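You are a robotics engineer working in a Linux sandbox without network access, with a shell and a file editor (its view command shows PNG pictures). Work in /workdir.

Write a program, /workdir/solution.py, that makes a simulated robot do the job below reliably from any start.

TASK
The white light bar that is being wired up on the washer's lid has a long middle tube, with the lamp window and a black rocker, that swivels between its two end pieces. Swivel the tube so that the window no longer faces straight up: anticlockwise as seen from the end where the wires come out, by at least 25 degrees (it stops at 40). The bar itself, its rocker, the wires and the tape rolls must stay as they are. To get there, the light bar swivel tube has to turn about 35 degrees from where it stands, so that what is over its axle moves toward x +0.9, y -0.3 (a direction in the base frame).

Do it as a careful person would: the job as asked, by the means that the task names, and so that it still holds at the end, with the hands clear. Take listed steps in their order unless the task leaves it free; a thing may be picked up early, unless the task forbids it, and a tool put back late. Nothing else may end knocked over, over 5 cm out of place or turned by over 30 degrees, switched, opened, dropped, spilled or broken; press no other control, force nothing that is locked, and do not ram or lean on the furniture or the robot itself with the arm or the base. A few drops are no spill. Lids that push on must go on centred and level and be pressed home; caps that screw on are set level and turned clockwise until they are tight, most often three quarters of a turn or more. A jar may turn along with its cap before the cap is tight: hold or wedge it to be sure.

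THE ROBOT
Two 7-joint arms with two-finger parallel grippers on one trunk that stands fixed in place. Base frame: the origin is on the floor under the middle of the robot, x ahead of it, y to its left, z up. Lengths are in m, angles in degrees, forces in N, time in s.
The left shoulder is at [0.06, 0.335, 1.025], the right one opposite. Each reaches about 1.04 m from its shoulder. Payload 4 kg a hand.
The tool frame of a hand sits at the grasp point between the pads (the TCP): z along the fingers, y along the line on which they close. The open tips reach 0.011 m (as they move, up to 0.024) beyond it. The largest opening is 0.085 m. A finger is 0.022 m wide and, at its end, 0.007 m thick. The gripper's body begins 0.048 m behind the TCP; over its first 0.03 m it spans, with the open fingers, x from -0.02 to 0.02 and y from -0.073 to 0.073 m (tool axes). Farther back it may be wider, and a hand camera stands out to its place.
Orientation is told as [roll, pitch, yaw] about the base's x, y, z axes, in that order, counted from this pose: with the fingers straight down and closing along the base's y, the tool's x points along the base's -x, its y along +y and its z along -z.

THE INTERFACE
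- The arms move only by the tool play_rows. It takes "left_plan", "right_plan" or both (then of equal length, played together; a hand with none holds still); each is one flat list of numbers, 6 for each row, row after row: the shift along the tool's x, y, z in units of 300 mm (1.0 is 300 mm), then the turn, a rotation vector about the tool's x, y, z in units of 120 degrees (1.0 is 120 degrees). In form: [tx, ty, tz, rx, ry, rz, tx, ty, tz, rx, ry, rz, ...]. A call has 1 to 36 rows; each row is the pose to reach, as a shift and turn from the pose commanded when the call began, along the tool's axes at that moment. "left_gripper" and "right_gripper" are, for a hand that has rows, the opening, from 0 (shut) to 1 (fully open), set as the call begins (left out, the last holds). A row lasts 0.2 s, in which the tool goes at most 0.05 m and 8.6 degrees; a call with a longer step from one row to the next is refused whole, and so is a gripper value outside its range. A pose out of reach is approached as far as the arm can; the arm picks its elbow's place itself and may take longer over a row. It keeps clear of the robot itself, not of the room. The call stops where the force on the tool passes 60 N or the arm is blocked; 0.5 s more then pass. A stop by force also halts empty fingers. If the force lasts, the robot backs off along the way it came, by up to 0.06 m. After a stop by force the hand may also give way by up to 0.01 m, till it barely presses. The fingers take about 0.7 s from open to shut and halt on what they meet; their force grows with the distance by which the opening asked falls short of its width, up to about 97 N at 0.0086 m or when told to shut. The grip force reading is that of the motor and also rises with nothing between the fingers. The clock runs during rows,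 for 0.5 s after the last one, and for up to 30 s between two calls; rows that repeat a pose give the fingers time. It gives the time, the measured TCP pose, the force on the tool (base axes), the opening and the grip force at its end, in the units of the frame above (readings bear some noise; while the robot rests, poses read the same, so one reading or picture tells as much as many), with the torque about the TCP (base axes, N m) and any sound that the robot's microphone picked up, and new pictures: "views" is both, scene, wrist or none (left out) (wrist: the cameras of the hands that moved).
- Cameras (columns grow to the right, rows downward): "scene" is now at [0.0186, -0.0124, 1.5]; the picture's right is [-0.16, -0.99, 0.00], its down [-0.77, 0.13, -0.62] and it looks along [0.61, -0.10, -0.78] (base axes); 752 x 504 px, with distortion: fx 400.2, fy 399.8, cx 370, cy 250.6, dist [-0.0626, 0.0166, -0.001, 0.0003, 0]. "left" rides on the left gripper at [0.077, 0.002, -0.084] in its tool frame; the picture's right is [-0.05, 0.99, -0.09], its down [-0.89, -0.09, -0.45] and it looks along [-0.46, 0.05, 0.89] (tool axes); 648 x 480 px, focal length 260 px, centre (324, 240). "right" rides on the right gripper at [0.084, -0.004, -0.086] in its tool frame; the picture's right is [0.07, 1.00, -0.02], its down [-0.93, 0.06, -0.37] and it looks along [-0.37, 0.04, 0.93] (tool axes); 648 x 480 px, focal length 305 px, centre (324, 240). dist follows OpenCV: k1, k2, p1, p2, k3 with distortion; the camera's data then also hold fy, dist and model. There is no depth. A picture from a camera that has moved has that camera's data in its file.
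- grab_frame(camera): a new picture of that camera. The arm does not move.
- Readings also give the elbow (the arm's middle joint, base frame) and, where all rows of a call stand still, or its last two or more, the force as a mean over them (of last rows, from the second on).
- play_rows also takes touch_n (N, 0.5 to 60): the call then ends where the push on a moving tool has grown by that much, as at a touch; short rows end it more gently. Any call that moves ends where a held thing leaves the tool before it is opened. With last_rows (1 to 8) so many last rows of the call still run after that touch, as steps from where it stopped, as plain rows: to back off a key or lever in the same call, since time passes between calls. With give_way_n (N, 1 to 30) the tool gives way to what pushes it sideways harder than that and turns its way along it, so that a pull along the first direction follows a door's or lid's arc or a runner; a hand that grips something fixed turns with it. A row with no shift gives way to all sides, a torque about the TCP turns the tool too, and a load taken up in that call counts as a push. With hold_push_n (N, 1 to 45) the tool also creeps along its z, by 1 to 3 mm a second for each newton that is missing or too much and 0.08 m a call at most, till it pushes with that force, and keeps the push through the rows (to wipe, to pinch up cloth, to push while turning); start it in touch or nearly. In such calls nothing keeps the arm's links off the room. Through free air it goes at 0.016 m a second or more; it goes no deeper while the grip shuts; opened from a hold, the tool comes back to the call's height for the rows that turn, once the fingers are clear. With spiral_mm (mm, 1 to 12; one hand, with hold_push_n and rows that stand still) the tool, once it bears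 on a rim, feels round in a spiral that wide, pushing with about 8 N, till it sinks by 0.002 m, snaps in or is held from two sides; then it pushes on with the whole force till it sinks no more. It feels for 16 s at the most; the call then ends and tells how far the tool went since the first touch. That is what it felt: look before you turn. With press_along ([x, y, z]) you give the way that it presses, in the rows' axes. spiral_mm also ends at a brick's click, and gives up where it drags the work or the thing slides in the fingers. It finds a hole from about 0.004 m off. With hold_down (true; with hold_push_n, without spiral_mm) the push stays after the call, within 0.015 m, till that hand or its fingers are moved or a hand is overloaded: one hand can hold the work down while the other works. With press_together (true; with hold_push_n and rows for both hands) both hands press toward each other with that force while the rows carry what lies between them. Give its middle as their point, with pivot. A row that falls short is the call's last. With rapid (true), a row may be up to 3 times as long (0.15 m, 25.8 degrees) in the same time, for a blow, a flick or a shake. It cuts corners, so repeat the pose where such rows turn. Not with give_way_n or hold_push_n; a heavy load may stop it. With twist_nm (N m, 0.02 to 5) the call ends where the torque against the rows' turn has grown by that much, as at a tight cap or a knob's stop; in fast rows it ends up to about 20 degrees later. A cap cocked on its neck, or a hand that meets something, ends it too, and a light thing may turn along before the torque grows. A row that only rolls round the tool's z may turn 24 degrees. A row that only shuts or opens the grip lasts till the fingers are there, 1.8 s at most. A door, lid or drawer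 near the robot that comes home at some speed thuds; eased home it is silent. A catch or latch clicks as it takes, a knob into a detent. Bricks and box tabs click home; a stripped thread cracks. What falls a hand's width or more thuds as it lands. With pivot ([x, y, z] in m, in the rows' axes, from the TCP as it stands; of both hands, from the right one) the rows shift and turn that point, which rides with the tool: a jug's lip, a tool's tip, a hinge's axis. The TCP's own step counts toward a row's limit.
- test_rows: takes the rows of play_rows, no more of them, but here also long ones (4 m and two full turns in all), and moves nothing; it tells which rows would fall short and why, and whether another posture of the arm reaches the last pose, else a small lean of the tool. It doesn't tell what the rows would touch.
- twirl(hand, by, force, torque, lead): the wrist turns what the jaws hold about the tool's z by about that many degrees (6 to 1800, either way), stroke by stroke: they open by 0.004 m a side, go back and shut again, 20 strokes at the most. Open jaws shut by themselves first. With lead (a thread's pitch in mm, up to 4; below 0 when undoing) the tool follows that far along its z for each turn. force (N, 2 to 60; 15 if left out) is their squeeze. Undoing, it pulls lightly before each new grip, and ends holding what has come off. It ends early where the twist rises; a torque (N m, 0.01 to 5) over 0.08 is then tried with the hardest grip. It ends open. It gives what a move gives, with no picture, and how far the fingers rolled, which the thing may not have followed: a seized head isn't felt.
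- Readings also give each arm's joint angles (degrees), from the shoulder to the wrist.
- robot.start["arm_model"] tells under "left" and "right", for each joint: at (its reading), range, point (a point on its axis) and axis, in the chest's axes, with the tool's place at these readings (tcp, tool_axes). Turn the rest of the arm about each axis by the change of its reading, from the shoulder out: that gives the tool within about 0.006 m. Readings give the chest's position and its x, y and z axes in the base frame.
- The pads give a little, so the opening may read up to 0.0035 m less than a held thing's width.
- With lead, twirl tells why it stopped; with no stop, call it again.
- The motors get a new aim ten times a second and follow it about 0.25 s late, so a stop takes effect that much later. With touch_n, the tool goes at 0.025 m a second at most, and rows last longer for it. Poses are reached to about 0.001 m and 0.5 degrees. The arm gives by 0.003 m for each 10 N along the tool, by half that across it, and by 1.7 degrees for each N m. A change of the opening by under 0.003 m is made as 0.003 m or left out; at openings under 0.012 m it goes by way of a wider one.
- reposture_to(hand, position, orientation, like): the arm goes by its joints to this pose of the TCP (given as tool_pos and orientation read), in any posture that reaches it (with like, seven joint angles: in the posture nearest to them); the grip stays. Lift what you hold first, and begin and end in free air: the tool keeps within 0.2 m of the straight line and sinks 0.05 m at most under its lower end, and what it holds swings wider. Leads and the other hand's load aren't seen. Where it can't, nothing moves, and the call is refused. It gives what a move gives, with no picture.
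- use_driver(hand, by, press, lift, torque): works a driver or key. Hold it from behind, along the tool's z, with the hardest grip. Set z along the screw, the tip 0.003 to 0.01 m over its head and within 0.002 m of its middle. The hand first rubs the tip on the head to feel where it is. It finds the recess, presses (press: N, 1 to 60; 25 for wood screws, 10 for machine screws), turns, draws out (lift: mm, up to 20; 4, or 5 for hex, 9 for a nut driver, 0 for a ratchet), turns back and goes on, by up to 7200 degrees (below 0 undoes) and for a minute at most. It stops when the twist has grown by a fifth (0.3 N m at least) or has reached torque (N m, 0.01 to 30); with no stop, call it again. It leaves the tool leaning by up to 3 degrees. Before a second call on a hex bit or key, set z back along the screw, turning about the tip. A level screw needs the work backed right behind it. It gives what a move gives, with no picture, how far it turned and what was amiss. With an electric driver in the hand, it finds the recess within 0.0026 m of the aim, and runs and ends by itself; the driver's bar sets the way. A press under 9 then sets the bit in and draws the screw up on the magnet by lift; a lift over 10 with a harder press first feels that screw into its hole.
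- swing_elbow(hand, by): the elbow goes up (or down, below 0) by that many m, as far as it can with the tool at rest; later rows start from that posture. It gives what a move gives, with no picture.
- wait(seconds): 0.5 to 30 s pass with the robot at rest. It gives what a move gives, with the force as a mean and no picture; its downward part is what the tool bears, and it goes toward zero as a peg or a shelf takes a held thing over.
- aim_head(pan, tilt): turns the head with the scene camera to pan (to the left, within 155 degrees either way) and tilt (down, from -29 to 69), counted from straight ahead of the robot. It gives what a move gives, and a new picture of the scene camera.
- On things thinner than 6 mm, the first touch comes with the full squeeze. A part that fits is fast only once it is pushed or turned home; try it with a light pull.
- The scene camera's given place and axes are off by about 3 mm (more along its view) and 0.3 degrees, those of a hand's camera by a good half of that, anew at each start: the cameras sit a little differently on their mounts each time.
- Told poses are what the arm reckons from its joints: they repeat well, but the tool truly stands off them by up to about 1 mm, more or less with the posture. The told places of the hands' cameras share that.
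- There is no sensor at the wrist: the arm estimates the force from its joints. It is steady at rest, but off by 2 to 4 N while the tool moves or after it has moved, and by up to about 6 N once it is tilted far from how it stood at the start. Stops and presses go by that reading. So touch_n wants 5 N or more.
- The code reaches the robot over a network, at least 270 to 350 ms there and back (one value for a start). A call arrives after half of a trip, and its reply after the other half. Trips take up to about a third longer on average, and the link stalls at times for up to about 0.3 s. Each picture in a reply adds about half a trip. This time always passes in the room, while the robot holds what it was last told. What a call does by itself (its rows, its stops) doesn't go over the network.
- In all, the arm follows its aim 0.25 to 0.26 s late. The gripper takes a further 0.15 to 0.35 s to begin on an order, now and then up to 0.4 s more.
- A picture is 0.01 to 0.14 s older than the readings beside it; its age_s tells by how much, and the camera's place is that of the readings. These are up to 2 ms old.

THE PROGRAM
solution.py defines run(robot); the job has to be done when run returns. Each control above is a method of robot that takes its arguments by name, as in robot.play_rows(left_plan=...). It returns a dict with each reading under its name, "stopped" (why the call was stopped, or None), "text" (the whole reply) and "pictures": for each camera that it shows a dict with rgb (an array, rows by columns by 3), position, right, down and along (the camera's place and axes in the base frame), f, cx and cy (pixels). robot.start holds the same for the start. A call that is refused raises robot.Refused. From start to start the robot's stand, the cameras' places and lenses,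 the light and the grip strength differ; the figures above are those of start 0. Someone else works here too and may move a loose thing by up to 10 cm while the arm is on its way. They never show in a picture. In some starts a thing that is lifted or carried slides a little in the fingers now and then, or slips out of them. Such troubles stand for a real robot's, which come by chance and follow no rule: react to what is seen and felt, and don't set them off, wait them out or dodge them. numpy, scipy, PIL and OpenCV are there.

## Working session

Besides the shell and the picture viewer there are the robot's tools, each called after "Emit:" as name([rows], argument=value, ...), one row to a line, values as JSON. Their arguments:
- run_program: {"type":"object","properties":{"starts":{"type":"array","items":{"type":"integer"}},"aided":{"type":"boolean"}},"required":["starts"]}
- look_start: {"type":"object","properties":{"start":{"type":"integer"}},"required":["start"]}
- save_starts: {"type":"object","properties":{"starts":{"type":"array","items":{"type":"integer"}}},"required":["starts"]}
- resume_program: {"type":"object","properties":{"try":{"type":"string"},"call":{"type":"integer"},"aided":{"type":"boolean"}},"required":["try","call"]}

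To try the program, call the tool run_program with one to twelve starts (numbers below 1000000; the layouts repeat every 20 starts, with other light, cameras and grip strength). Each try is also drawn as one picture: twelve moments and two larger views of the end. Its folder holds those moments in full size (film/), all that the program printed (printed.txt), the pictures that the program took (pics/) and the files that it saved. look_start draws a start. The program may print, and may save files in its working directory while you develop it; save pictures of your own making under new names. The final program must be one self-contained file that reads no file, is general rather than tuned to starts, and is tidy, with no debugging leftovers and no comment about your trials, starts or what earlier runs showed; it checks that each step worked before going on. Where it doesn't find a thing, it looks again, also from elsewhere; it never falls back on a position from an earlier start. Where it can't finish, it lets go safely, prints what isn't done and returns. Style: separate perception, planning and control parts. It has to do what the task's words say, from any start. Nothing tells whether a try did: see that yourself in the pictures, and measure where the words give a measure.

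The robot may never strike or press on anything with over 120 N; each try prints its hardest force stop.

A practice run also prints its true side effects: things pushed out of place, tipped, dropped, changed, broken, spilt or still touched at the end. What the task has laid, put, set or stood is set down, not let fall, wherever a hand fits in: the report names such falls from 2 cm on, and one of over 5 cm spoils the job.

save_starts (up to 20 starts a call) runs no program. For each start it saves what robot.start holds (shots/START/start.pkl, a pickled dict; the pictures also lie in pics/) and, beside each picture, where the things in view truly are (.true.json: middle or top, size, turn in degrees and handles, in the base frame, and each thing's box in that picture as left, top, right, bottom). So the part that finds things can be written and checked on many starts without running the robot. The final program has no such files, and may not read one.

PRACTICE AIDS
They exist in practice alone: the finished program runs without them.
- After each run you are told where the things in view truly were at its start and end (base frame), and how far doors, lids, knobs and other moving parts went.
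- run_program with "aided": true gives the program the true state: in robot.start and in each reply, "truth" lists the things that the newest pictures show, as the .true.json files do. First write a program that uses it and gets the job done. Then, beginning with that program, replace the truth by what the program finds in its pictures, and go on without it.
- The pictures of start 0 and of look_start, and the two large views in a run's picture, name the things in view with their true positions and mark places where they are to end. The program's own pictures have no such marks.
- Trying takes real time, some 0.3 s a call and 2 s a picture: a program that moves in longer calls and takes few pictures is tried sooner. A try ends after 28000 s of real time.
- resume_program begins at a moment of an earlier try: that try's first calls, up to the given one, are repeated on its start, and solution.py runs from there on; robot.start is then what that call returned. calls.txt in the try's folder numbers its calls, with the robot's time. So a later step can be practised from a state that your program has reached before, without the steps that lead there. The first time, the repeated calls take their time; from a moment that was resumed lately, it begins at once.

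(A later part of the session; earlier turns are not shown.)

Emit:
run_program(starts=[101,102,103,104,105,106,107,109,110,111,113,114], aided=true)

```text
start 101: the program ran to its end; ended at 120 s after 58 calls; force stops 0; side effects: none; picture: runs/010_start101/film.png
truly, at the start (base frame, m): light bar swivel tube middle [0.868, -0.052, 0.828], turned to -0.0 degrees (shut -40.0, open 40.0); multimeter dial middle [0.273, -0.233, 0.853], turned to 0.0 degrees (shut 0.0, open 120.0); red meter probe middle [0.423, -0.225, 0.821], turned -95.0 degrees; black meter probe middle [0.426, -0.187, 0.821], turned -95.0 degrees; black wire offcut middle [0.383, -0.292, 0.814]; multimeter middle [0.274, -0.217, 0.829], turned -95.0 degrees; red wire offcut middle [0.441, -0.311, 0.814]; red test lead middle [0.482, -0.328, 0.816]; black test lead middle [0.488, -0.332, 0.816]; white cable offcut middle [0.521, -0.305, 0.816]
truly, at the end (base frame, m): light bar swivel tube middle [0.868, -0.052, 0.828], turned to -36.8 degrees (shut -40.0, open 40.0); second black tape strip middle [0.78, -0.101, 0.823], its own corners [[0.751, -0.082, 0.813], [0.814, -0.095, 0.813], [0.815, -0.094, 0.832], [0.752, -0.082, 0.833]], 11% lying open; black insulating tape roll middle [0.785, -0.074, 0.824], turned -20.0 degrees; first black tape strip middle [0.771, -0.05, 0.824], its own corners [[0.805, -0.045, 0.813], [0.75, -0.078, 0.814], [0.75, -0.078, 0.833], [0.806, -0.045, 0.833]], 11% lying open; spin tub lid middle [0.842, -0.307, 0.806], turned to -0.0 degrees (shut 0.0, open 104.0); light bar middle [0.868, -0.051, 0.827], turned -120.0 degrees; first red tape strip middle [0.916, -0.087, 0.823], its own corners [[0.933, -0.056, 0.814],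 [0.924, -0.12, 0.814], [0.924, -0.12, 0.832], [0.933, -0.056, 0.832]], 9% lying open; red insulating tape roll middle [0.937, -0.093, 0.823], turned -75.0 degrees; light bar rocker switch middle [0.892, -0.026, 0.838], turned to -12.0 degrees (shut -12.0, open 12.0); second red tape strip middle [0.955, -0.105, 0.823], its own corners [[0.926, -0.122, 0.814], [0.959, -0.072, 0.814], [0.959, -0.072, 0.832], [0.926, -0.122, 0.832]], 10% lying open; wash tub lid middle [0.876, 0.03, 0.806], turned to -0.0 degrees (shut 0.0, open 104.0); wash selector dial middle [1.069, -0.197, 0.831], turned to 0.0 degrees (shut -90.0, open 90.0); red lamp lead middle [0.916, 0.058, 0.815]; black lamp lead middle [0.88, 0.076, 0.815]; spin timer dial middle [1.058, -0.328, 0.831], turned to 0.0 degrees (shut 0.0, open 270.0); black cable wire middle [0.856, 0.099, 0.815]
truly, parts that move: light bar swivel tube turns from -40 (shut) to 40 (open) degrees: -0 at the start, -36.8 to -0 on the way, -36.8 at the end; multimeter dial turns from 0 (shut) to 120 (open) degrees: 0 at the start, 0 to 0 on the way, 0 at the end; light bar rocker switch turns from -12 (shut) to 12 (open) degrees: -12 at the start, -12 to -12 on the way, -12 at the end; spin tub lid turns from 0 (shut) to 104 (open) degrees: -0 at the start, -0 to -0 on the way, -0 at the end; wash tub lid turns from 0 (shut) to 104 (open) degrees: -0 at the start, -0 to -0 on the way, -0 at the end; wash selector dial turns from -90 (shut) to 90 (open) degrees: 0 at the start, 0 to 0 on the way, 0 at the end; wash timer dial turns from 0 (shut) to 300 (open) degrees: 0 at the start, 0 to 0 on the way, 0 at the end; spin timer dial turns from 0 (shut) to 270 (open) degrees: 0 at the start, 0 to 0 on the way, 0 at the end
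Done: the window is turned by 36.4 degrees.

start 102: the program ran to its end; ended at 121 s after 55 calls; force stops 0; side effects: none; picture: runs/010_start102/film.png
truly, at the start (base frame, m): light bar swivel tube middle [0.823, -0.042, 0.814], turned to -0.0 degrees (shut -40.0, open 40.0); black meter probe middle [0.401, -0.23, 0.807], turned -88.0 degrees; multimeter dial middle [0.259, -0.294, 0.839], turned to 0.0 degrees (shut 0.0, open 120.0); red meter probe middle [0.402, -0.267, 0.807], turned -88.0 degrees; multimeter middle [0.258, -0.278, 0.815], turned -88.0 degrees; black wire offcut middle [0.374, -0.339, 0.801]; red wire offcut middle [0.434, -0.35, 0.801]; red test lead middle [0.477, -0.362, 0.802]; white cable offcut middle [0.512, -0.334, 0.802]; black test lead middle [0.483, -0.365, 0.802]; first black tape strip middle [0.727, -0.053, 0.809], its own corners [[0.759, -0.042, 0.8], [0.71, -0.082, 0.8], [0.71, -0.082, 0.819], [0.759, -0.042, 0.819]], 8% lying open; red cable wire middle [0.777, 0.123, 0.801]
truly, at the end (base frame, m): light bar swivel tube middle [0.822, -0.041, 0.814], turned to -35.9 degrees (shut -40.0, open 40.0); second black tape strip middle [0.741, -0.1, 0.809], its own corners [[0.711, -0.085, 0.8], [0.774, -0.089, 0.8], [0.774, -0.089, 0.819], [0.711, -0.085, 0.819]], 9% lying open; black insulating tape roll middle [0.743, -0.073, 0.809], turned -13.0 degrees; first black tape strip middle [0.727, -0.053, 0.809], its own corners [[0.759, -0.042, 0.8], [0.71, -0.082, 0.8], [0.71, -0.082, 0.819], [0.759, -0.042, 0.819]], 8% lying open; spin tub lid middle [0.829, -0.296, 0.792], turned to -0.0 degrees (shut 0.0, open 104.0); light bar middle [0.821, -0.041, 0.813], turned -113.0 degrees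; first red tape strip middle [0.875, -0.07, 0.809], its own corners [[0.888, -0.037, 0.8], [0.886, -0.101, 0.8], [0.886, -0.101, 0.818], [0.888, -0.037, 0.818]], 10% lying open; red insulating tape roll middle [0.895, -0.073, 0.809], turned -68.0 degrees; light bar rocker switch middle [0.842, -0.013, 0.824], turned to -12.0 degrees (shut -12.0, open 12.0); second red tape strip middle [0.913, -0.082, 0.809], its own corners [[0.888, -0.102, 0.8], [0.913, -0.05, 0.8], [0.913, -0.05, 0.818], [0.888, -0.102, 0.818]], 9% lying open; wash tub lid middle [0.82, 0.041, 0.792], turned to -0.0 degrees (shut 0.0, open 104.0); wash selector dial middle [1.039, -0.159, 0.817], turned to 0.0 degrees (shut -90.0, open 90.0); red lamp lead middle [0.855, 0.073, 0.801]; black lamp lead middle [0.818, 0.087, 0.801]; spin timer dial middle [1.044, -0.289, 0.817], turned to 0.0 degrees (shut 0.0, open 270.0); white cable offcut middle [0.512, -0.334, 0.802]
truly, parts that move: light bar swivel tube turns from -40 (shut) to 40 (open) degrees: -0 at the start, -35.9 to -0 on the way, -35.9 at the end; multimeter dial turns from 0 (shut) to 120 (open) degrees: 0 at the start, 0 to 0 on the way, 0 at the end; light bar rocker switch turns from -12 (shut) to 12 (open) degrees: -12 at the start, -12 to -12 on the way, -12 at the end; wash tub lid turns from 0 (shut) to 104 (open) degrees: -0 at the start, -0 to -0 on the way, -0 at the end; spin tub lid turns from 0 (shut) to 104 (open) degrees: -0 at the start, -0 to -0 on the way, -0 at the end; wash selector dial turns from -90 (shut) to 90 (open) degrees: 0 at the start, 0 to 0 on the way, 0 at the end; spin timer dial turns from 0 (shut) to 270 (open) degrees: 0 at the start, 0 to 0 on the way, 0 at the end
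Done: the window is turned by 36.5 degrees.

start 103: the program ran to its end; ended at 196 s after 90 calls; force stops 0; side effects: none; picture: runs/010_start103/film.png
truly, at the start (base frame, m): light bar swivel tube middle [0.859, 0.045, 0.722], turned to -0.0 degrees (shut -40.0, open 40.0); multimeter dial middle [0.37, -0.194, 0.744], turned to 0.0 degrees (shut 0.0, open 120.0); multimeter middle [0.369, -0.18, 0.723], turned -86.0 degrees; black meter probe middle [0.495, -0.133, 0.715], turned -86.0 degrees; red meter probe middle [0.497, -0.166, 0.715], turned -86.0 degrees; black wire offcut middle [0.473, -0.23, 0.71]; red wire offcut middle [0.526, -0.238, 0.71]; red test lead middle [0.564, -0.247, 0.711]; black test lead middle [0.569, -0.25, 0.711]; white cable offcut middle [0.594, -0.222, 0.711]
truly, at the end (base frame, m): light bar swivel tube middle [0.859, 0.047, 0.722], turned to -37.0 degrees (shut -40.0, open 40.0); second black tape strip middle [0.789, -0.008, 0.717], its own corners [[0.762, 0.004, 0.709], [0.818, 0.002, 0.709], [0.818, 0.002, 0.726], [0.762, 0.004, 0.726]], 9% lying open; black insulating tape roll middle [0.79, 0.015, 0.717], turned -11.0 degrees; spin tub lid middle [0.872, -0.178, 0.703], turned to -0.0 degrees (shut 0.0, open 104.0); first black tape strip middle [0.775, 0.033, 0.717], its own corners [[0.804, 0.043, 0.709], [0.761, 0.006, 0.709], [0.761, 0.006, 0.726], [0.804, 0.043, 0.726]], 8% lying open; light bar middle [0.859, 0.047, 0.721], turned -111.0 degrees; first red tape strip middle [0.906, 0.022, 0.717], its own corners [[0.916, 0.051, 0.709], [0.917, -0.005, 0.709], [0.917, -0.005, 0.725], [0.916, 0.051, 0.725]], 10% lying open; red insulating tape roll middle [0.924, 0.02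, 0.717], turned -66.0 degrees; light bar rocker switch middle [0.876, 0.073, 0.731], turned to -12.0 degrees (shut -12.0, open 12.0); second red tape strip middle [0.94, 0.012, 0.717], its own corners [[0.919, -0.006, 0.709], [0.939, 0.041, 0.709], [0.939, 0.041, 0.725], [0.919, -0.006, 0.725]], 9% lying open; wash tub lid middle [0.854, 0.118, 0.703], turned to -0.0 degrees (shut 0.0, open 104.0); wash selector dial middle [1.053, -0.051, 0.725], turned to 0.0 degrees (shut -90.0, open 90.0); white cable offcut middle [0.594, -0.222, 0.711]; spin timer dial middle [1.061, -0.166, 0.725], turned to 0.0 degrees (shut 0.0, open 270.0); red lamp lead middle [0.884, 0.148, 0.711]; black lamp lead middle [0.852, 0.159, 0.71]
truly, parts that move: light bar swivel tube turns from -40 (shut) to 40 (open) degrees: -0 at the start, -37 to -0 on the way, -37 at the end; multimeter dial turns from 0 (shut) to 120 (open) degrees: 0 at the start, 0 to 0 on the way, 0 at the end; light bar rocker switch turns from -12 (shut) to 12 (open) degrees: -12 at the start, -12 to -12 on the way, -12 at the end; wash tub lid turns from 0 (shut) to 104 (open) degrees: -0 at the start, -0 to -0 on the way, -0 at the end; spin tub lid turns from 0 (shut) to 104 (open) degrees: -0 at the start, -0 to -0 on the way, -0 at the end; wash timer dial turns from 0 (shut) to 300 (open) degrees: 0 at the start, 0 to 0 on the way, 0 at the end; wash selector dial turns from -90 (shut) to 90 (open) degrees: 0 at the start, 0 to 0 on the way, 0 at the end; spin timer dial turns from 0 (shut) to 270 (open) degrees: 0 at the start, 0 to 0 on the way, 0 at the end
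Done: the window is turned by 36.9 degrees.

start 104: the program ran to its end; ended at 112 s after 55 calls; force stops 0; side effects: none; picture: runs/010_start104/film.png
truly, at the start (base frame, m): light bar swivel tube middle [0.842, -0.116, 0.732], turned to -0.0 degrees (shut -40.0, open 40.0); red meter probe middle [0.45, -0.269, 0.725], turned -95.0 degrees; white cable offcut middle [0.532, -0.341, 0.721]; black meter probe middle [0.453, -0.236, 0.725], turned -95.0 degrees; red test lead middle [0.498, -0.361, 0.721]; black test lead middle [0.503, -0.364, 0.721]; red wire offcut middle [0.461, -0.346, 0.719]; black wire offcut middle [0.409, -0.329, 0.719]; multimeter dial middle [0.312, -0.276, 0.754], turned to 0.0 degrees (shut 0.0, open 120.0); multimeter middle [0.313, -0.262, 0.733], turned -95.0 degrees; second black tape strip middle [0.763, -0.158, 0.728], its own corners [[0.738, -0.141, 0.719], [0.792, -0.152, 0.719], [0.792, -0.152, 0.736], [0.738, -0.141, 0.736]], 9% lying open; black insulating tape roll middle [0.767, -0.135, 0.727], turned -20.0 degrees; first black tape strip middle [0.755, -0.115, 0.728], its own corners [[0.785, -0.11, 0.719], [0.738, -0.14, 0.719], [0.738, -0.14, 0.736], [0.785, -0.11, 0.736]], 9% lying open; spin tub lid middle [0.818, -0.342, 0.712], turned to -0.0 degrees (shut 0.0, open 104.0); light bar middle [0.842, -0.116, 0.731], turned -120.0 degrees; red cable wire middle [0.82, 0.035, 0.72]
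truly, at the end (base frame, m): light bar swivel tube middle [0.84, -0.116, 0.732], turned to -36.2 degrees (shut -40.0, open 40.0); second black tape strip middle [0.763, -0.158, 0.728], its own corners [[0.738, -0.141, 0.719], [0.792, -0.152, 0.719], [0.792, -0.152, 0.736], [0.738, -0.141, 0.736]], 9% lying open; black insulating tape roll middle [0.767, -0.135, 0.727], turned -20.0 degrees; spin tub lid middle [0.818, -0.342, 0.712], turned to -0.0 degrees (shut 0.0, open 104.0); first black tape strip middle [0.755, -0.115, 0.728], its own corners [[0.785, -0.11, 0.719], [0.738, -0.14, 0.719], [0.738, -0.14, 0.736], [0.785, -0.11, 0.736]], 9% lying open; light bar middle [0.84, -0.116, 0.731], turned -120.0 degrees; first red tape strip middle [0.886, -0.148, 0.727], its own corners [[0.905, -0.127, 0.72], [0.892, -0.175, 0.719], [0.892, -0.175, 0.735], [0.905, -0.127, 0.736]], 9% lying open; red insulating tape roll middle [0.903, -0.152, 0.727], turned -75.0 degrees; light bar rocker switch middle [0.862, -0.093, 0.741], turned to -12.0 degrees (shut -12.0, open 12.0); second red tape strip middle [0.917, -0.162, 0.727], its own corners [[0.893, -0.176, 0.719], [0.92, -0.134, 0.719], [0.92, -0.134, 0.735], [0.893, -0.176, 0.735]], 9% lying open; wash tub lid middle [0.848, -0.042, 0.712], turned to -0.0 degrees (shut 0.0, open 104.0); wash selector dial middle [1.02, -0.244, 0.734], turned to 0.0 degrees (shut -90.0, open 90.0); white cable offcut middle [0.532, -0.341, 0.721]; red lamp lead middle [0.883, -0.018, 0.72]; spin timer dial middle [1.01, -0.361, 0.734], turned to 0.0 degrees (shut 0.0, open 270.0); black lamp lead middle [0.852, -0.001, 0.72]
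truly, parts that move: light bar swivel tube turns from -40 (shut) to 40 (open) degrees: -0 at the start, -36.2 to -0 on the way, -36.2 at the end; multimeter dial turns from 0 (shut) to 120 (open) degrees: 0 at the start, 0 to 0 on the way, 0 at the end; spin tub lid turns from 0 (shut) to 104 (open) degrees: -0 at the start, -0 to -0 on the way, -0 at the end; wash tub lid turns from 0 (shut) to 104 (open) degrees: -0 at the start, -0 to -0 on the way, -0 at the end; light bar rocker switch turns from -12 (shut) to 12 (open) degrees: -12 at the start, -12 to -12 on the way, -12 at the end; wash selector dial turns from -90 (shut) to 90 (open) degrees: 0 at the start, 0 to 0 on the way, 0 at the end; wash timer dial turns from 0 (shut) to 300 (open) degrees: 0 at the start, 0 to 0 on the way, 0 at the end; spin timer dial turns from 0 (shut) to 270 (open) degrees: 0 at the start, 0 to 0 on the way, 0 at the end
Done: the window is turned by 36.4 degrees.

start 105: the program ran to its end; ended at 118 s after 57 calls; force stops 0; side effects: none; picture: runs/010_start105/film.png
truly, at the start (base frame, m): light bar swivel tube middle [0.875, -0.087, 0.723], turned to -0.0 degrees (shut -40.0, open 40.0); multimeter dial middle [0.359, -0.232, 0.744], turned to 0.0 degrees (shut 0.0, open 120.0); red meter probe middle [0.492, -0.228, 0.717], turned -96.0 degrees; black meter probe middle [0.495, -0.195, 0.717], turned -96.0 degrees; black wire offcut middle [0.452, -0.285, 0.711]; red wire offcut middle [0.502, -0.302, 0.711]; red test lead middle [0.537, -0.318, 0.712]; black test lead middle [0.542, -0.321, 0.712]; multimeter middle [0.36, -0.218, 0.724], turned -96.0 degrees; white cable offcut middle [0.571, -0.299, 0.712]
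truly, at the end (base frame, m): light bar swivel tube middle [0.874, -0.085, 0.723], turned to -35.8 degrees (shut -40.0, open 40.0); second black tape strip middle [0.798, -0.126, 0.719], its own corners [[0.774, -0.109, 0.711], [0.827, -0.121, 0.711], [0.827, -0.121, 0.727], [0.774, -0.109, 0.727]], 9% lying open; black insulating tape roll middle [0.803, -0.104, 0.719], turned -21.0 degrees; spin tub lid middle [0.848, -0.306, 0.704], turned to -0.0 degrees (shut 0.0, open 104.0); first black tape strip middle [0.791, -0.085, 0.719], its own corners [[0.82, -0.081, 0.711], [0.774, -0.108, 0.711], [0.774, -0.108, 0.727], [0.82, -0.081, 0.727]], 9% lying open; light bar middle [0.874, -0.085, 0.722], turned -121.0 degrees; first red tape strip middle [0.917, -0.119, 0.719], its own corners [[0.936, -0.099, 0.711], [0.922, -0.146, 0.711], [0.922, -0.146, 0.726], [0.936, -0.099, 0.726]], 10% lying open; red insulating tape roll middle [0.933, -0.124, 0.718], turned -76.0 degrees; light bar rocker switch middle [0.895, -0.063, 0.732], turned to -12.0 degrees (shut -12.0, open 12.0); second red tape strip middle [0.947, -0.133, 0.719], its own corners [[0.923, -0.146, 0.711], [0.951, -0.106, 0.711], [0.951, -0.106, 0.726], [0.923, -0.146, 0.726]], 9% lying open; wash tub lid middle [0.883, -0.016, 0.704], turned to -0.0 degrees (shut 0.0, open 104.0); white cable offcut middle [0.571, -0.299, 0.712]; wash selector dial middle [1.045, -0.215, 0.725], turned to 0.0 degrees (shut -90.0, open 90.0); spin timer dial middle [1.033, -0.328, 0.725], turned to 0.0 degrees (shut 0.0, open 270.0); red lamp lead middle [0.917, 0.008, 0.712]; black lamp lead middle [0.887, 0.025, 0.711]
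truly, parts that move: light bar swivel tube turns from -40 (shut) to 40 (open) degrees: -0 at the start, -35.8 to -0 on the way, -35.8 at the end; multimeter dial turns from 0 (shut) to 120 (open) degrees: 0 at the start, 0 to 0 on the way, 0 at the end; light bar rocker switch turns from -12 (shut) to 12 (open) degrees: -12 at the start, -12 to -12 on the way, -12 at the end; wash tub lid turns from 0 (shut) to 104 (open) degrees: -0 at the start, -0 to -0 on the way, -0 at the end; spin tub lid turns from 0 (shut) to 104 (open) degrees: -0 at the start, -0 to -0 on the way, -0 at the end; wash selector dial turns from -90 (shut) to 90 (open) degrees: 0 at the start, 0 to 0 on the way, 0 at the end; wash timer dial turns from 0 (shut) to 300 (open) degrees: 0 at the start, 0 to 0 on the way, 0 at the end; spin timer dial turns from 0 (shut) to 270 (open) degrees: 0 at the start, 0 to 0 on the way, 0 at the end
Done: the window is turned by 35.5 degrees.

start 106: the program ran to its end; ended at 114 s after 54 calls; force stops 0; side effects: none; picture: runs/010_start106/film.png
truly, at the start (base frame, m): light bar swivel tube middle [0.816, 0.067, 0.817], turned to 0.0 degrees (shut -40.0, open 40.0); multimeter dial middle [0.281, -0.224, 0.841], turned to 0.0 degrees (shut 0.0, open 120.0); black meter probe middle [0.415, -0.15, 0.809], turned -83.0 degrees; red meter probe middle [0.419, -0.187, 0.809], turned -83.0 degrees; multimeter middle [0.279, -0.209, 0.818], turned -83.0 degrees; black wire offcut middle [0.397, -0.259, 0.803]; red wire offcut middle [0.457, -0.265, 0.803]; white cable offcut middle [0.532, -0.244, 0.805]; red test lead middle [0.499, -0.274, 0.805]; first black tape strip middle [0.734, 0.037, 0.812], its own corners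 [[0.766, 0.047, 0.803], [0.72, 0.007, 0.803], [0.72, 0.008, 0.822], [0.766, 0.047, 0.821]], 11% lying open; black test lead middle [0.506, -0.276, 0.805]; red cable wire middle [0.756, 0.225, 0.804]; black insulating tape roll middle [0.751, 0.018, 0.813], turned -10.0 degrees; second black tape strip middle [0.75, -0.007, 0.813], its own corners [[0.72, 0.006, 0.803], [0.781, 0.004, 0.804], [0.781, 0.005, 0.822], [0.72, 0.007, 0.822]], 10% lying open
truly, at the end (base frame, m): light bar swivel tube middle [0.816, 0.067, 0.817], turned to -36.7 degrees (shut -40.0, open 40.0); second black tape strip middle [0.75, -0.007, 0.813], its own corners [[0.719, 0.006, 0.803], [0.78, 0.004, 0.804], [0.78, 0.004, 0.822], [0.719, 0.007, 0.822]], 11% lying open; black insulating tape roll middle [0.75, 0.018, 0.813], turned -11.0 degrees; first black tape strip middle [0.734, 0.037, 0.812], its own corners [[0.766, 0.047, 0.803], [0.719, 0.008, 0.803], [0.719, 0.008, 0.822], [0.766, 0.047, 0.821]], 11% lying open; spin tub lid middle [0.84, -0.181, 0.795], turned to -0.0 degrees (shut 0.0, open 104.0); light bar middle [0.815, 0.067, 0.816], turned -107.0 degrees; first red tape strip middle [0.868, 0.043, 0.812], its own corners [[0.884, 0.07, 0.803], [0.881, 0.015, 0.803], [0.881, 0.015, 0.821], [0.884, 0.07, 0.821]], 8% lying open; red insulating tape roll middle [0.887, 0.042, 0.812], turned -63.0 degrees; light bar rocker switch middle [0.832, 0.097, 0.827], turned to -12.0 degrees (shut -12.0, open 12.0); second red tape strip middle [0.905, 0.035, 0.812], its own corners [[0.882, 0.015, 0.803], [0.902, 0.066, 0.803], [0.902, 0.066, 0.821], [0.882, 0.015, 0.821]], 10% lying open; wash tub lid middle [0.804, 0.148, 0.795], turned to -0.0 degrees (shut 0.0, open 104.0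); wash selector dial middle [1.035, -0.03, 0.82], turned to 0.0 degrees (shut -90.0, open 90.0); red lamp lead middle [0.837, 0.182, 0.804]; black lamp lead middle [0.8, 0.193, 0.804]; spin timer dial middle [1.05, -0.158, 0.82], turned to 0.0 degrees (shut 0.0, open 270.0); white cable offcut middle [0.532, -0.244, 0.805]
truly, parts that move: light bar swivel tube turns from -40 (shut) to 40 (open) degrees: 0 at the start, -36.8 to 0 on the way, -36.7 at the end; multimeter dial turns from 0 (shut) to 120 (open) degrees: 0 at the start, 0 to 0 on the way, 0 at the end; spin tub lid turns from 0 (shut) to 104 (open) degrees: -0 at the start, -0 to -0 on the way, -0 at the end; light bar rocker switch turns from -12 (shut) to 12 (open) degrees: -12 at the start, -12 to -12 on the way, -12 at the end; wash tub lid turns from 0 (shut) to 104 (open) degrees: -0 at the start, -0 to -0 on the way, -0 at the end; wash selector dial turns from -90 (shut) to 90 (open) degrees: 0 at the start, 0 to 0 on the way, 0 at the end; spin timer dial turns from 0 (shut) to 270 (open) degrees: 0 at the start, 0 to 0 on the way, 0 at the end
Done: the window is turned by 36.6 degrees.

start 107: the program ran to its end; ended at 123 s after 58 calls; force stops 0; side effects: none; picture: runs/010_start107/film.png
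truly, at the start (base frame, m): light bar swivel tube middle [0.879, 0.034, 0.729], turned to -0.0 degrees (shut -40.0, open 40.0); multimeter dial middle [0.376, -0.184, 0.751], turned to 0.0 degrees (shut 0.0, open 120.0); red meter probe middle [0.511, -0.161, 0.722], turned -88.0 degrees; black wire offcut middle [0.478, -0.225, 0.717]; red wire offcut middle [0.531, -0.235, 0.717]; black meter probe middle [0.51, -0.128, 0.722], turned -88.0 degrees; red test lead middle [0.569, -0.246, 0.718]; black test lead middle [0.574, -0.249, 0.718]; white cable offcut middle [0.6, -0.222, 0.718]; multimeter middle [0.376, -0.17, 0.73], turned -88.0 degrees
truly, at the end (base frame, m): light bar swivel tube middle [0.878, 0.034, 0.729], turned to -34.8 degrees (shut -40.0, open 40.0); second black tape strip middle [0.806, -0.017, 0.724], its own corners [[0.779, -0.003, 0.716], [0.835, -0.008, 0.716], [0.835, -0.008, 0.733], [0.779, -0.003, 0.733]], 9% lying open; black insulating tape roll middle [0.808, 0.007, 0.724], turned -13.0 degrees; spin tub lid middle [0.881, -0.192, 0.709], turned to -0.0 degrees (shut 0.0, open 104.0); first black tape strip middle [0.794, 0.025, 0.724], its own corners [[0.823, 0.034, 0.716], [0.779, -0.001, 0.716], [0.778, -0.001, 0.733], [0.823, 0.034, 0.733]], 8% lying open; light bar middle [0.878, 0.034, 0.728], turned -113.0 degrees; first red tape strip middle [0.925, 0.008, 0.724], its own corners [[0.937, 0.037, 0.716], [0.934, -0.02, 0.716], [0.934, -0.02, 0.732], [0.937, 0.037, 0.732]], 10% lying open; red insulating tape roll middle [0.943, 0.005, 0.724], turned -68.0 degrees; light bar rocker switch middle [0.896, 0.059, 0.738], turned to -12.0 degrees (shut -12.0, open 12.0); second red tape strip middle [0.959, -0.003,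 0.724], its own corners [[0.936, -0.021, 0.716], [0.959, 0.025, 0.716], [0.959, 0.025, 0.732], [0.936, -0.021, 0.732]], 10% lying open; wash tub lid middle [0.877, 0.106, 0.709], turned to -0.0 degrees (shut 0.0, open 104.0); wash selector dial middle [1.069, -0.073, 0.731], turned to 0.0 degrees (shut -90.0, open 90.0); white cable offcut middle [0.6, -0.222, 0.718]; spin timer dial middle [1.072, -0.188, 0.731], turned to 0.0 degrees (shut 0.0, open 270.0); red lamp lead middle [0.909, 0.135, 0.718]; black lamp lead middle [0.876, 0.147, 0.717]
truly, parts that move: light bar swivel tube turns from -40 (shut) to 40 (open) degrees: -0 at the start, -34.8 to -0 on the way, -34.8 at the end; multimeter dial turns from 0 (shut) to 120 (open) degrees: 0 at the start, 0 to 0 on the way, 0 at the end; light bar rocker switch turns from -12 (shut) to 12 (open) degrees: -12 at the start, -12 to -12 on the way, -12 at the end; wash tub lid turns from 0 (shut) to 104 (open) degrees: -0 at the start, -0 to -0 on the way, -0 at the end; spin tub lid turns from 0 (shut) to 104 (open) degrees: -0 at the start, -0 to -0 on the way, -0 at the end; wash selector dial turns from -90 (shut) to 90 (open) degrees: 0 at the start, 0 to 0 on the way, 0 at the end; wash timer dial turns from 0 (shut) to 300 (open) degrees: 0 at the start, 0 to 0 on the way, 0 at the end; spin timer dial turns from 0 (shut) to 270 (open) degrees: 0 at the start, 0 to 0 on the way, 0 at the end
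Done: the window is turned by 35.4 degrees.

start 109: the program ran to its end; ended at 117 s after 57 calls; force stops 0; side effects: none; picture: runs/010_start109/film.png
truly, at the start (base frame, m): light bar swivel tube middle [0.835, -0.048, 0.737], turned to -0.0 degrees (shut -40.0, open 40.0); red wire offcut middle [0.456, -0.286, 0.724]; red test lead middle [0.493, -0.301, 0.726]; red meter probe middle [0.438, -0.209, 0.73], turned -94.0 degrees; black test lead middle [0.498, -0.304, 0.726]; white cable offcut middle [0.527, -0.28, 0.726]; black wire offcut middle [0.404, -0.27, 0.724]; black meter probe middle [0.44, -0.175, 0.73], turned -94.0 degrees; multimeter dial middle [0.305, -0.219, 0.759], turned to 0.0 degrees (shut 0.0, open 120.0); multimeter middle [0.306, -0.204, 0.738], turned -94.0 degrees; second black tape strip middle [0.756, -0.092, 0.732], its own corners [[0.73, -0.075, 0.724], [0.787, -0.086, 0.724], [0.787, -0.086, 0.741], [0.73, -0.076, 0.741]], 9% lying open
truly, at the end (base frame, m): light bar swivel tube middle [0.834, -0.047, 0.737], turned to -36.1 degrees (shut -40.0, open 40.0); second black tape strip middle [0.756, -0.092, 0.732], its own corners [[0.73, -0.075, 0.724], [0.787, -0.086, 0.724], [0.787, -0.086, 0.741], [0.73, -0.076, 0.741]], 9% lying open; black insulating tape roll middle [0.76, -0.068, 0.732], turned -19.0 degrees; spin tub lid middle [0.815, -0.276, 0.717], turned to -0.0 degrees (shut 0.0, open 104.0); first black tape strip middle [0.748, -0.048, 0.732], its own corners [[0.778, -0.042, 0.724], [0.73, -0.073, 0.724], [0.73, -0.073, 0.741], [0.778, -0.042, 0.741]], 8% lying open; light bar middle [0.834, -0.047, 0.736], turned -119.0 degrees; first red tape strip middle [0.879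, -0.079, 0.732], its own corners [[0.893, -0.05, 0.724], [0.885, -0.108, 0.724], [0.885, -0.108, 0.74], [0.893, -0.05, 0.74]], 10% lying open; red insulating tape roll middle [0.897, -0.083, 0.732], turned -74.0 degrees; light bar rocker switch middle [0.855, -0.024, 0.746], turned to -12.0 degrees (shut -12.0, open 12.0); second red tape strip middle [0.912, -0.093, 0.732], its own corners [[0.887, -0.108, 0.724], [0.915, -0.064, 0.724], [0.915, -0.064, 0.74], [0.887, -0.108, 0.74]], 9% lying open; wash tub lid middle [0.84, 0.026, 0.717], turned to -0.0 degrees (shut 0.0, open 104.0); wash selector dial middle [1.017, -0.174, 0.739], turned to 0.0 degrees (shut -90.0, open 90.0); white cable offcut middle [0.527, -0.28, 0.726]; spin timer dial middle [1.008, -0.292, 0.739], turned to 0.0 degrees (shut 0.0, open 270.0); red lamp lead middle [0.875, 0.052, 0.725]; black lamp lead middle [0.843, 0.067, 0.725]
truly, parts that move: light bar swivel tube turns from -40 (shut) to 40 (open) degrees: -0 at the start, -36.1 to -0 on the way, -36.1 at the end; multimeter dial turns from 0 (shut) to 120 (open) degrees: 0 at the start, 0 to 0 on the way, 0 at the end; spin tub lid turns from 0 (shut) to 104 (open) degrees: -0 at the start, -0 to -0 on the way, -0 at the end; light bar rocker switch turns from -12 (shut) to 12 (open) degrees: -12 at the start, -12 to -12 on the way, -12 at the end; wash tub lid turns from 0 (shut) to 104 (open) degrees: -0 at the start, -0 to -0 on the way, -0 at the end; wash selector dial turns from -90 (shut) to 90 (open) degrees: 0 at the start, 0 to 0 on the way, 0 at the end; wash timer dial turns from 0 (shut) to 300 (open) degrees: 0 at the start, 0 to 0 on the way, 0 at the end; spin timer dial turns from 0 (shut) to 270 (open) degrees: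 0 at the start, 0 to 0 on the way, 0 at the end
Done: the window is turned by 35.7 degrees.

start 110: the program ran to its end; ended at 114 s after 54 calls; force stops 0; side effects: none; picture: runs/010_start110/film.png
truly, at the start (base frame, m): light bar swivel tube middle [0.849, -0.079, 0.823], turned to -0.0 degrees (shut -40.0, open 40.0); black meter probe middle [0.411, -0.222, 0.815], turned -94.0 degrees; red meter probe middle [0.408, -0.26, 0.815], turned -94.0 degrees; multimeter dial middle [0.254, -0.271, 0.848], turned to 0.0 degrees (shut 0.0, open 120.0); black wire offcut middle [0.365, -0.328, 0.809]; multimeter middle [0.255, -0.255, 0.824], turned -94.0 degrees; red wire offcut middle [0.424, -0.346, 0.809]; white cable offcut middle [0.504, -0.339, 0.81]; red test lead middle [0.465, -0.363, 0.81]; black test lead middle [0.471, -0.367, 0.81]
truly, at the end (base frame, m): light bar swivel tube middle [0.848, -0.078, 0.823], turned to -37.4 degrees (shut -40.0, open 40.0); second black tape strip middle [0.761, -0.129, 0.818], its own corners [[0.732, -0.11, 0.808], [0.795, -0.122, 0.808], [0.796, -0.121, 0.827], [0.732, -0.111, 0.828]], 11% lying open; black insulating tape roll middle [0.765, -0.102, 0.819], turned -19.0 degrees; first black tape strip middle [0.751, -0.079, 0.818], its own corners [[0.785, -0.072, 0.808], [0.73, -0.106, 0.808], [0.73, -0.107, 0.828], [0.786, -0.072, 0.828]], 11% lying open; light bar middle [0.847, -0.078, 0.822], turned -119.0 degrees; spin tub lid middle [0.827, -0.335, 0.801], turned to -0.0 degrees (shut 0.0, open 104.0); first red tape strip middle [0.898, -0.114, 0.818], its own corners [[0.919, -0.088, 0.809], [0.906, -0.146, 0.809], [0.906, -0.146, 0.827], [0.919, -0.088, 0.827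]], 9% lying open; red insulating tape roll middle [0.918, -0.119, 0.818], turned -74.0 degrees; light bar rocker switch middle [0.871, -0.052, 0.833], turned to -12.0 degrees (shut -12.0, open 12.0); second red tape strip middle [0.937, -0.13, 0.818], its own corners [[0.908, -0.148, 0.809], [0.94, -0.097, 0.809], [0.94, -0.097, 0.827], [0.908, -0.147, 0.827]], 10% lying open; wash tub lid middle [0.855, 0.004, 0.801], turned to -0.0 degrees (shut 0.0, open 104.0); wash selector dial middle [1.053, -0.22, 0.826], turned to 0.0 degrees (shut -90.0, open 90.0); red lamp lead middle [0.894, 0.033, 0.81]; black lamp lead middle [0.858, 0.051, 0.809]; spin timer dial middle [1.044, -0.352, 0.826], turned to 0.0 degrees (shut 0.0, open 270.0); white cable offcut middle [0.504, -0.339, 0.81]
truly, parts that move: light bar swivel tube turns from -40 (shut) to 40 (open) degrees: -0 at the start, -37.4 to -0 on the way, -37.4 at the end; multimeter dial turns from 0 (shut) to 120 (open) degrees: 0 at the start, 0 to 0 on the way, 0 at the end; light bar rocker switch turns from -12 (shut) to 12 (open) degrees: -12 at the start, -12 to -12 on the way, -12 at the end; wash tub lid turns from 0 (shut) to 104 (open) degrees: -0 at the start, -0 to -0 on the way, -0 at the end; spin tub lid turns from 0 (shut) to 104 (open) degrees: -0 at the start, -0 to -0 on the way, -0 at the end; wash selector dial turns from -90 (shut) to 90 (open) degrees: 0 at the start, 0 to 0 on the way, 0 at the end; spin timer dial turns from 0 (shut) to 270 (open) degrees: 0 at the start, 0 to 0 on the way, 0 at the end
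Done: the window is turned by 36.8 degrees.

start 111: the program ran to its end; ended at 118 s after 57 calls; force stops 0; side effects: none; picture: runs/010_start111/film.png
truly, at the start (base frame, m): light bar swivel tube middle [0.872, -0.077, 0.803], turned to -0.0 degrees (shut -40.0, open 40.0); multimeter dial middle [0.298, -0.267, 0.828], turned to 0.0 degrees (shut 0.0, open 120.0); black meter probe middle [0.444, -0.218, 0.796], turned -94.0 degrees; red meter probe middle [0.442, -0.255, 0.796], turned -94.0 degrees; multimeter middle [0.299, -0.251, 0.804], turned -94.0 degrees; black wire offcut middle [0.406, -0.322, 0.79]; red wire offcut middle [0.463, -0.339, 0.79]; red test lead middle [0.503, -0.354, 0.791]; white cable offcut middle [0.54, -0.331, 0.791]; black test lead middle [0.508, -0.358, 0.791]
truly, at the end (base frame, m): light bar swivel tube middle [0.872, -0.077, 0.803], turned to -35.3 degrees (shut -40.0, open 40.0); second black tape strip middle [0.787, -0.126, 0.799], its own corners [[0.759, -0.109, 0.789], [0.82, -0.12, 0.789], [0.82, -0.12, 0.809], [0.759, -0.109, 0.808]], 12% lying open; black insulating tape roll middle [0.791, -0.1, 0.799], turned -19.0 degrees; first black tape strip middle [0.777, -0.077, 0.799], its own corners [[0.81, -0.07, 0.789], [0.756, -0.104, 0.789], [0.756, -0.104, 0.809], [0.81, -0.07, 0.809]], 13% lying open; spin tub lid middle [0.852, -0.325, 0.782], turned to -0.0 degrees (shut 0.0, open 104.0); light bar middle [0.872, -0.077, 0.802], turned -119.0 degrees; first red tape strip middle [0.92, -0.111, 0.798], its own corners [[0.94, -0.085, 0.79], [0.928, -0.142, 0.789], [0.929, -0.143, 0.807], [0.939, -0.085, 0.807]], 11% lying open; red insulating tape roll middle [0.941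, -0.115, 0.799], turned -74.0 degrees; light bar rocker switch middle [0.894, -0.051, 0.813], turned to -12.0 degrees (shut -12.0, open 12.0); second red tape strip middle [0.957, -0.125, 0.798], its own corners [[0.93, -0.143, 0.789], [0.959, -0.093, 0.789], [0.959, -0.093, 0.806], [0.929, -0.143, 0.806]], 11% lying open; wash tub lid middle [0.877, 0.003, 0.782], turned to -0.0 degrees (shut 0.0, open 104.0); wash selector dial middle [1.07, -0.212, 0.806], turned to 0.0 degrees (shut -90.0, open 90.0); red lamp lead middle [0.916, 0.031, 0.791]; black lamp lead middle [0.881, 0.048, 0.79]; spin timer dial middle [1.062, -0.34, 0.806], turned to 0.0 degrees (shut 0.0, open 270.0); white cable offcut middle [0.54, -0.331, 0.791]
truly, parts that move: light bar swivel tube turns from -40 (shut) to 40 (open) degrees: -0 at the start, -35.4 to -0 on the way, -35.3 at the end; multimeter dial turns from 0 (shut) to 120 (open) degrees: 0 at the start, 0 to 0 on the way, 0 at the end; light bar rocker switch turns from -12 (shut) to 12 (open) degrees: -12 at the start, -12 to -12 on the way, -12 at the end; wash tub lid turns from 0 (shut) to 104 (open) degrees: -0 at the start, -0 to -0 on the way, -0 at the end; spin tub lid turns from 0 (shut) to 104 (open) degrees: -0 at the start, -0 to -0 on the way, -0 at the end; wash selector dial turns from -90 (shut) to 90 (open) degrees: 0 at the start, 0 to 0 on the way, 0 at the end; spin timer dial turns from 0 (shut) to 270 (open) degrees: 0 at the start, 0 to 0 on the way, 0 at the end
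Done: the window is turned by 35.6 degrees.

start 113: the program ran to its end; ended at 115 s after 54 calls; force stops 0; side effects: none; picture: runs/010_start113/film.png
truly, at the start (base frame, m): light bar swivel tube middle [0.862, 0.034, 0.822], turned to -0.0 degrees (shut -40.0, open 40.0); multimeter dial middle [0.3, -0.227, 0.847], turned to 0.0 degrees (shut 0.0, open 120.0); multimeter middle [0.299, -0.211, 0.824], turned -87.0 degrees; black meter probe middle [0.449, -0.16, 0.815], turned -87.0 degrees; red meter probe middle [0.451, -0.198, 0.815], turned -87.0 degrees; black wire offcut middle [0.417, -0.27, 0.809]; red wire offcut middle [0.476, -0.281, 0.809]; red test lead middle [0.519, -0.292, 0.81]; white cable offcut middle [0.554, -0.264, 0.81]; black test lead middle [0.525, -0.295, 0.81]
truly, at the end (base frame, m): light bar swivel tube middle [0.861, 0.036, 0.822], turned to -37.1 degrees (shut -40.0, open 40.0); second black tape strip middle [0.781, -0.025, 0.817], its own corners [[0.75, -0.011, 0.808], [0.813, -0.014, 0.808], [0.813, -0.014, 0.827], [0.75, -0.011, 0.827]], 9% lying open; black insulating tape roll middle [0.782, 0.001, 0.817], turned -12.0 degrees; first black tape strip middle [0.765, 0.022, 0.817], its own corners [[0.798, 0.032, 0.808], [0.749, -0.008, 0.808], [0.749, -0.008, 0.827], [0.798, 0.032, 0.827]], 8% lying open; spin tub lid middle [0.871, -0.22, 0.801], turned to -0.0 degrees (shut 0.0, open 104.0); light bar middle [0.86, 0.036, 0.821], turned -112.0 degrees; first red tape strip middle [0.914, 0.006, 0.817], its own corners [[0.927, 0.04, 0.808], [0.926, -0.025, 0.808], [0.926, -0.025, 0.826], [0.927, 0.04, 0.826]], 10% lying open; red insulating tape roll middle [0.935, 0.003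, 0.817], turned -67.0 degrees; light bar rocker switch middle [0.881, 0.064, 0.832], turned to -12.0 degrees (shut -12.0, open 12.0); second red tape strip middle [0.953, -0.005, 0.817], its own corners [[0.928, -0.025, 0.808], [0.952, 0.027, 0.808], [0.952, 0.027, 0.826], [0.928, -0.025, 0.826]], 9% lying open; wash tub lid middle [0.857, 0.117, 0.801], turned to -0.0 degrees (shut 0.0, open 104.0); wash selector dial middle [1.079, -0.08, 0.825], turned to 0.0 degrees (shut -90.0, open 90.0); red lamp lead middle [0.893, 0.15, 0.81]; black lamp lead middle [0.855, 0.164, 0.809]; spin timer dial middle [1.087, -0.211, 0.825], turned to 0.0 degrees (shut 0.0, open 270.0); white cable offcut middle [0.554, -0.264, 0.81]
truly, parts that move: light bar swivel tube turns from -40 (shut) to 40 (open) degrees: -0 at the start, -37.1 to -0 on the way, -37.1 at the end; multimeter dial turns from 0 (shut) to 120 (open) degrees: 0 at the start, 0 to 0 on the way, 0 at the end; light bar rocker switch turns from -12 (shut) to 12 (open) degrees: -12 at the start, -12 to -12 on the way, -12 at the end; wash tub lid turns from 0 (shut) to 104 (open) degrees: -0 at the start, -0 to -0 on the way, -0 at the end; spin tub lid turns from 0 (shut) to 104 (open) degrees: -0 at the start, -0 to -0 on the way, -0 at the end; wash selector dial turns from -90 (shut) to 90 (open) degrees: 0 at the start, 0 to 0 on the way, 0 at the end; wash timer dial turns from 0 (shut) to 300 (open) degrees: 0 at the start, 0 to 0 on the way, 0 at the end; spin timer dial turns from 0 (shut) to 270 (open) degrees: 0 at the start, 0 to 0 on the way, 0 at the end
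Done: the window is turned by 36.4 degrees.

start 114: the program ran to its end; ended at 123 s after 56 calls; force stops 0; side effects: none; picture: runs/010_start114/film.png
truly, at the start (base frame, m): light bar swivel tube middle [0.895, -0.048, 0.835], turned to -0.0 degrees (shut -40.0, open 40.0); multimeter dial middle [0.301, -0.234, 0.86], turned to 0.0 degrees (shut 0.0, open 120.0); multimeter middle [0.303, -0.218, 0.836], turned -94.0 degrees; black meter probe middle [0.451, -0.186, 0.828], turned -94.0 degrees; red meter probe middle [0.448, -0.223, 0.828], turned -94.0 degrees; black wire offcut middle [0.412, -0.292, 0.821]; red wire offcut middle [0.47, -0.31, 0.821]; red test lead middle [0.511, -0.327, 0.823]; black test lead middle [0.517, -0.331, 0.823]; white cable offcut middle [0.549, -0.303, 0.823]
truly, at the end (base frame, m): light bar swivel tube middle [0.894, -0.047, 0.835], turned to -37.2 degrees (shut -40.0, open 40.0); second black tape strip middle [0.806, -0.096, 0.83], its own corners [[0.777, -0.077, 0.82], [0.84, -0.089, 0.82], [0.84, -0.089, 0.839], [0.777, -0.077, 0.839]], 9% lying open; black insulating tape roll middle [0.811, -0.07, 0.83], turned -19.0 degrees; first black tape strip middle [0.797, -0.047, 0.83], its own corners [[0.831, -0.041, 0.82], [0.777, -0.075, 0.82], [0.777, -0.075, 0.839], [0.831, -0.041, 0.839]], 8% lying open; spin tub lid middle [0.871, -0.302, 0.813], turned to -0.0 degrees (shut 0.0, open 104.0); light bar middle [0.894, -0.047, 0.834], turned -119.0 degrees; first red tape strip middle [0.943, -0.082, 0.829], its own corners [[0.96, -0.05, 0.82], [0.951, -0.115, 0.82], [0.95, -0.115, 0.838], [0.96, -0.05, 0.838]], 10% lying open; red insulating tape roll middle [0.963, -0.088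, 0.829], turned -74.0 degrees; light bar rocker switch middle [0.918, -0.022, 0.845], turned to -12.0 degrees (shut -12.0, open 12.0); second red tape strip middle [0.98, -0.099, 0.829], its own corners [[0.953, -0.115, 0.82], [0.984, -0.066, 0.82], [0.984, -0.066, 0.838], [0.953, -0.115, 0.838]], 9% lying open; wash tub lid middle [0.901, 0.035, 0.813], turned to -0.0 degrees (shut 0.0, open 104.0); wash selector dial middle [1.096, -0.19, 0.838], turned to 0.0 degrees (shut -90.0, open 90.0); red lamp lead middle [0.941, 0.063, 0.822]; black lamp lead middle [0.905, 0.081, 0.822]; spin timer dial middle [1.086, -0.321, 0.838], turned to 0.0 degrees (shut 0.0, open 270.0); white cable offcut middle [0.549, -0.303, 0.823]
truly, parts that move: light bar swivel tube turns from -40 (shut) to 40 (open) degrees: -0 at the start, -37.2 to -0 on the way, -37.2 at the end; multimeter dial turns from 0 (shut) to 120 (open) degrees: 0 at the start, 0 to 0 on the way, 0 at the end; light bar rocker switch turns from -12 (shut) to 12 (open) degrees: -12 at the start, -12 to -12 on the way, -12 at the end; wash tub lid turns from 0 (shut) to 104 (open) degrees: -0 at the start, -0 to -0 on the way, -0 at the end; spin tub lid turns from 0 (shut) to 104 (open) degrees: -0 at the start, -0 to -0 on the way, -0 at the end; wash selector dial turns from -90 (shut) to 90 (open) degrees: 0 at the start, 0 to 0 on the way, 0 at the end; spin timer dial turns from 0 (shut) to 270 (open) degrees: 0 at the start, 0 to 0 on the way, 0 at the end
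Done: the window is turned by 36.3 degrees.
```

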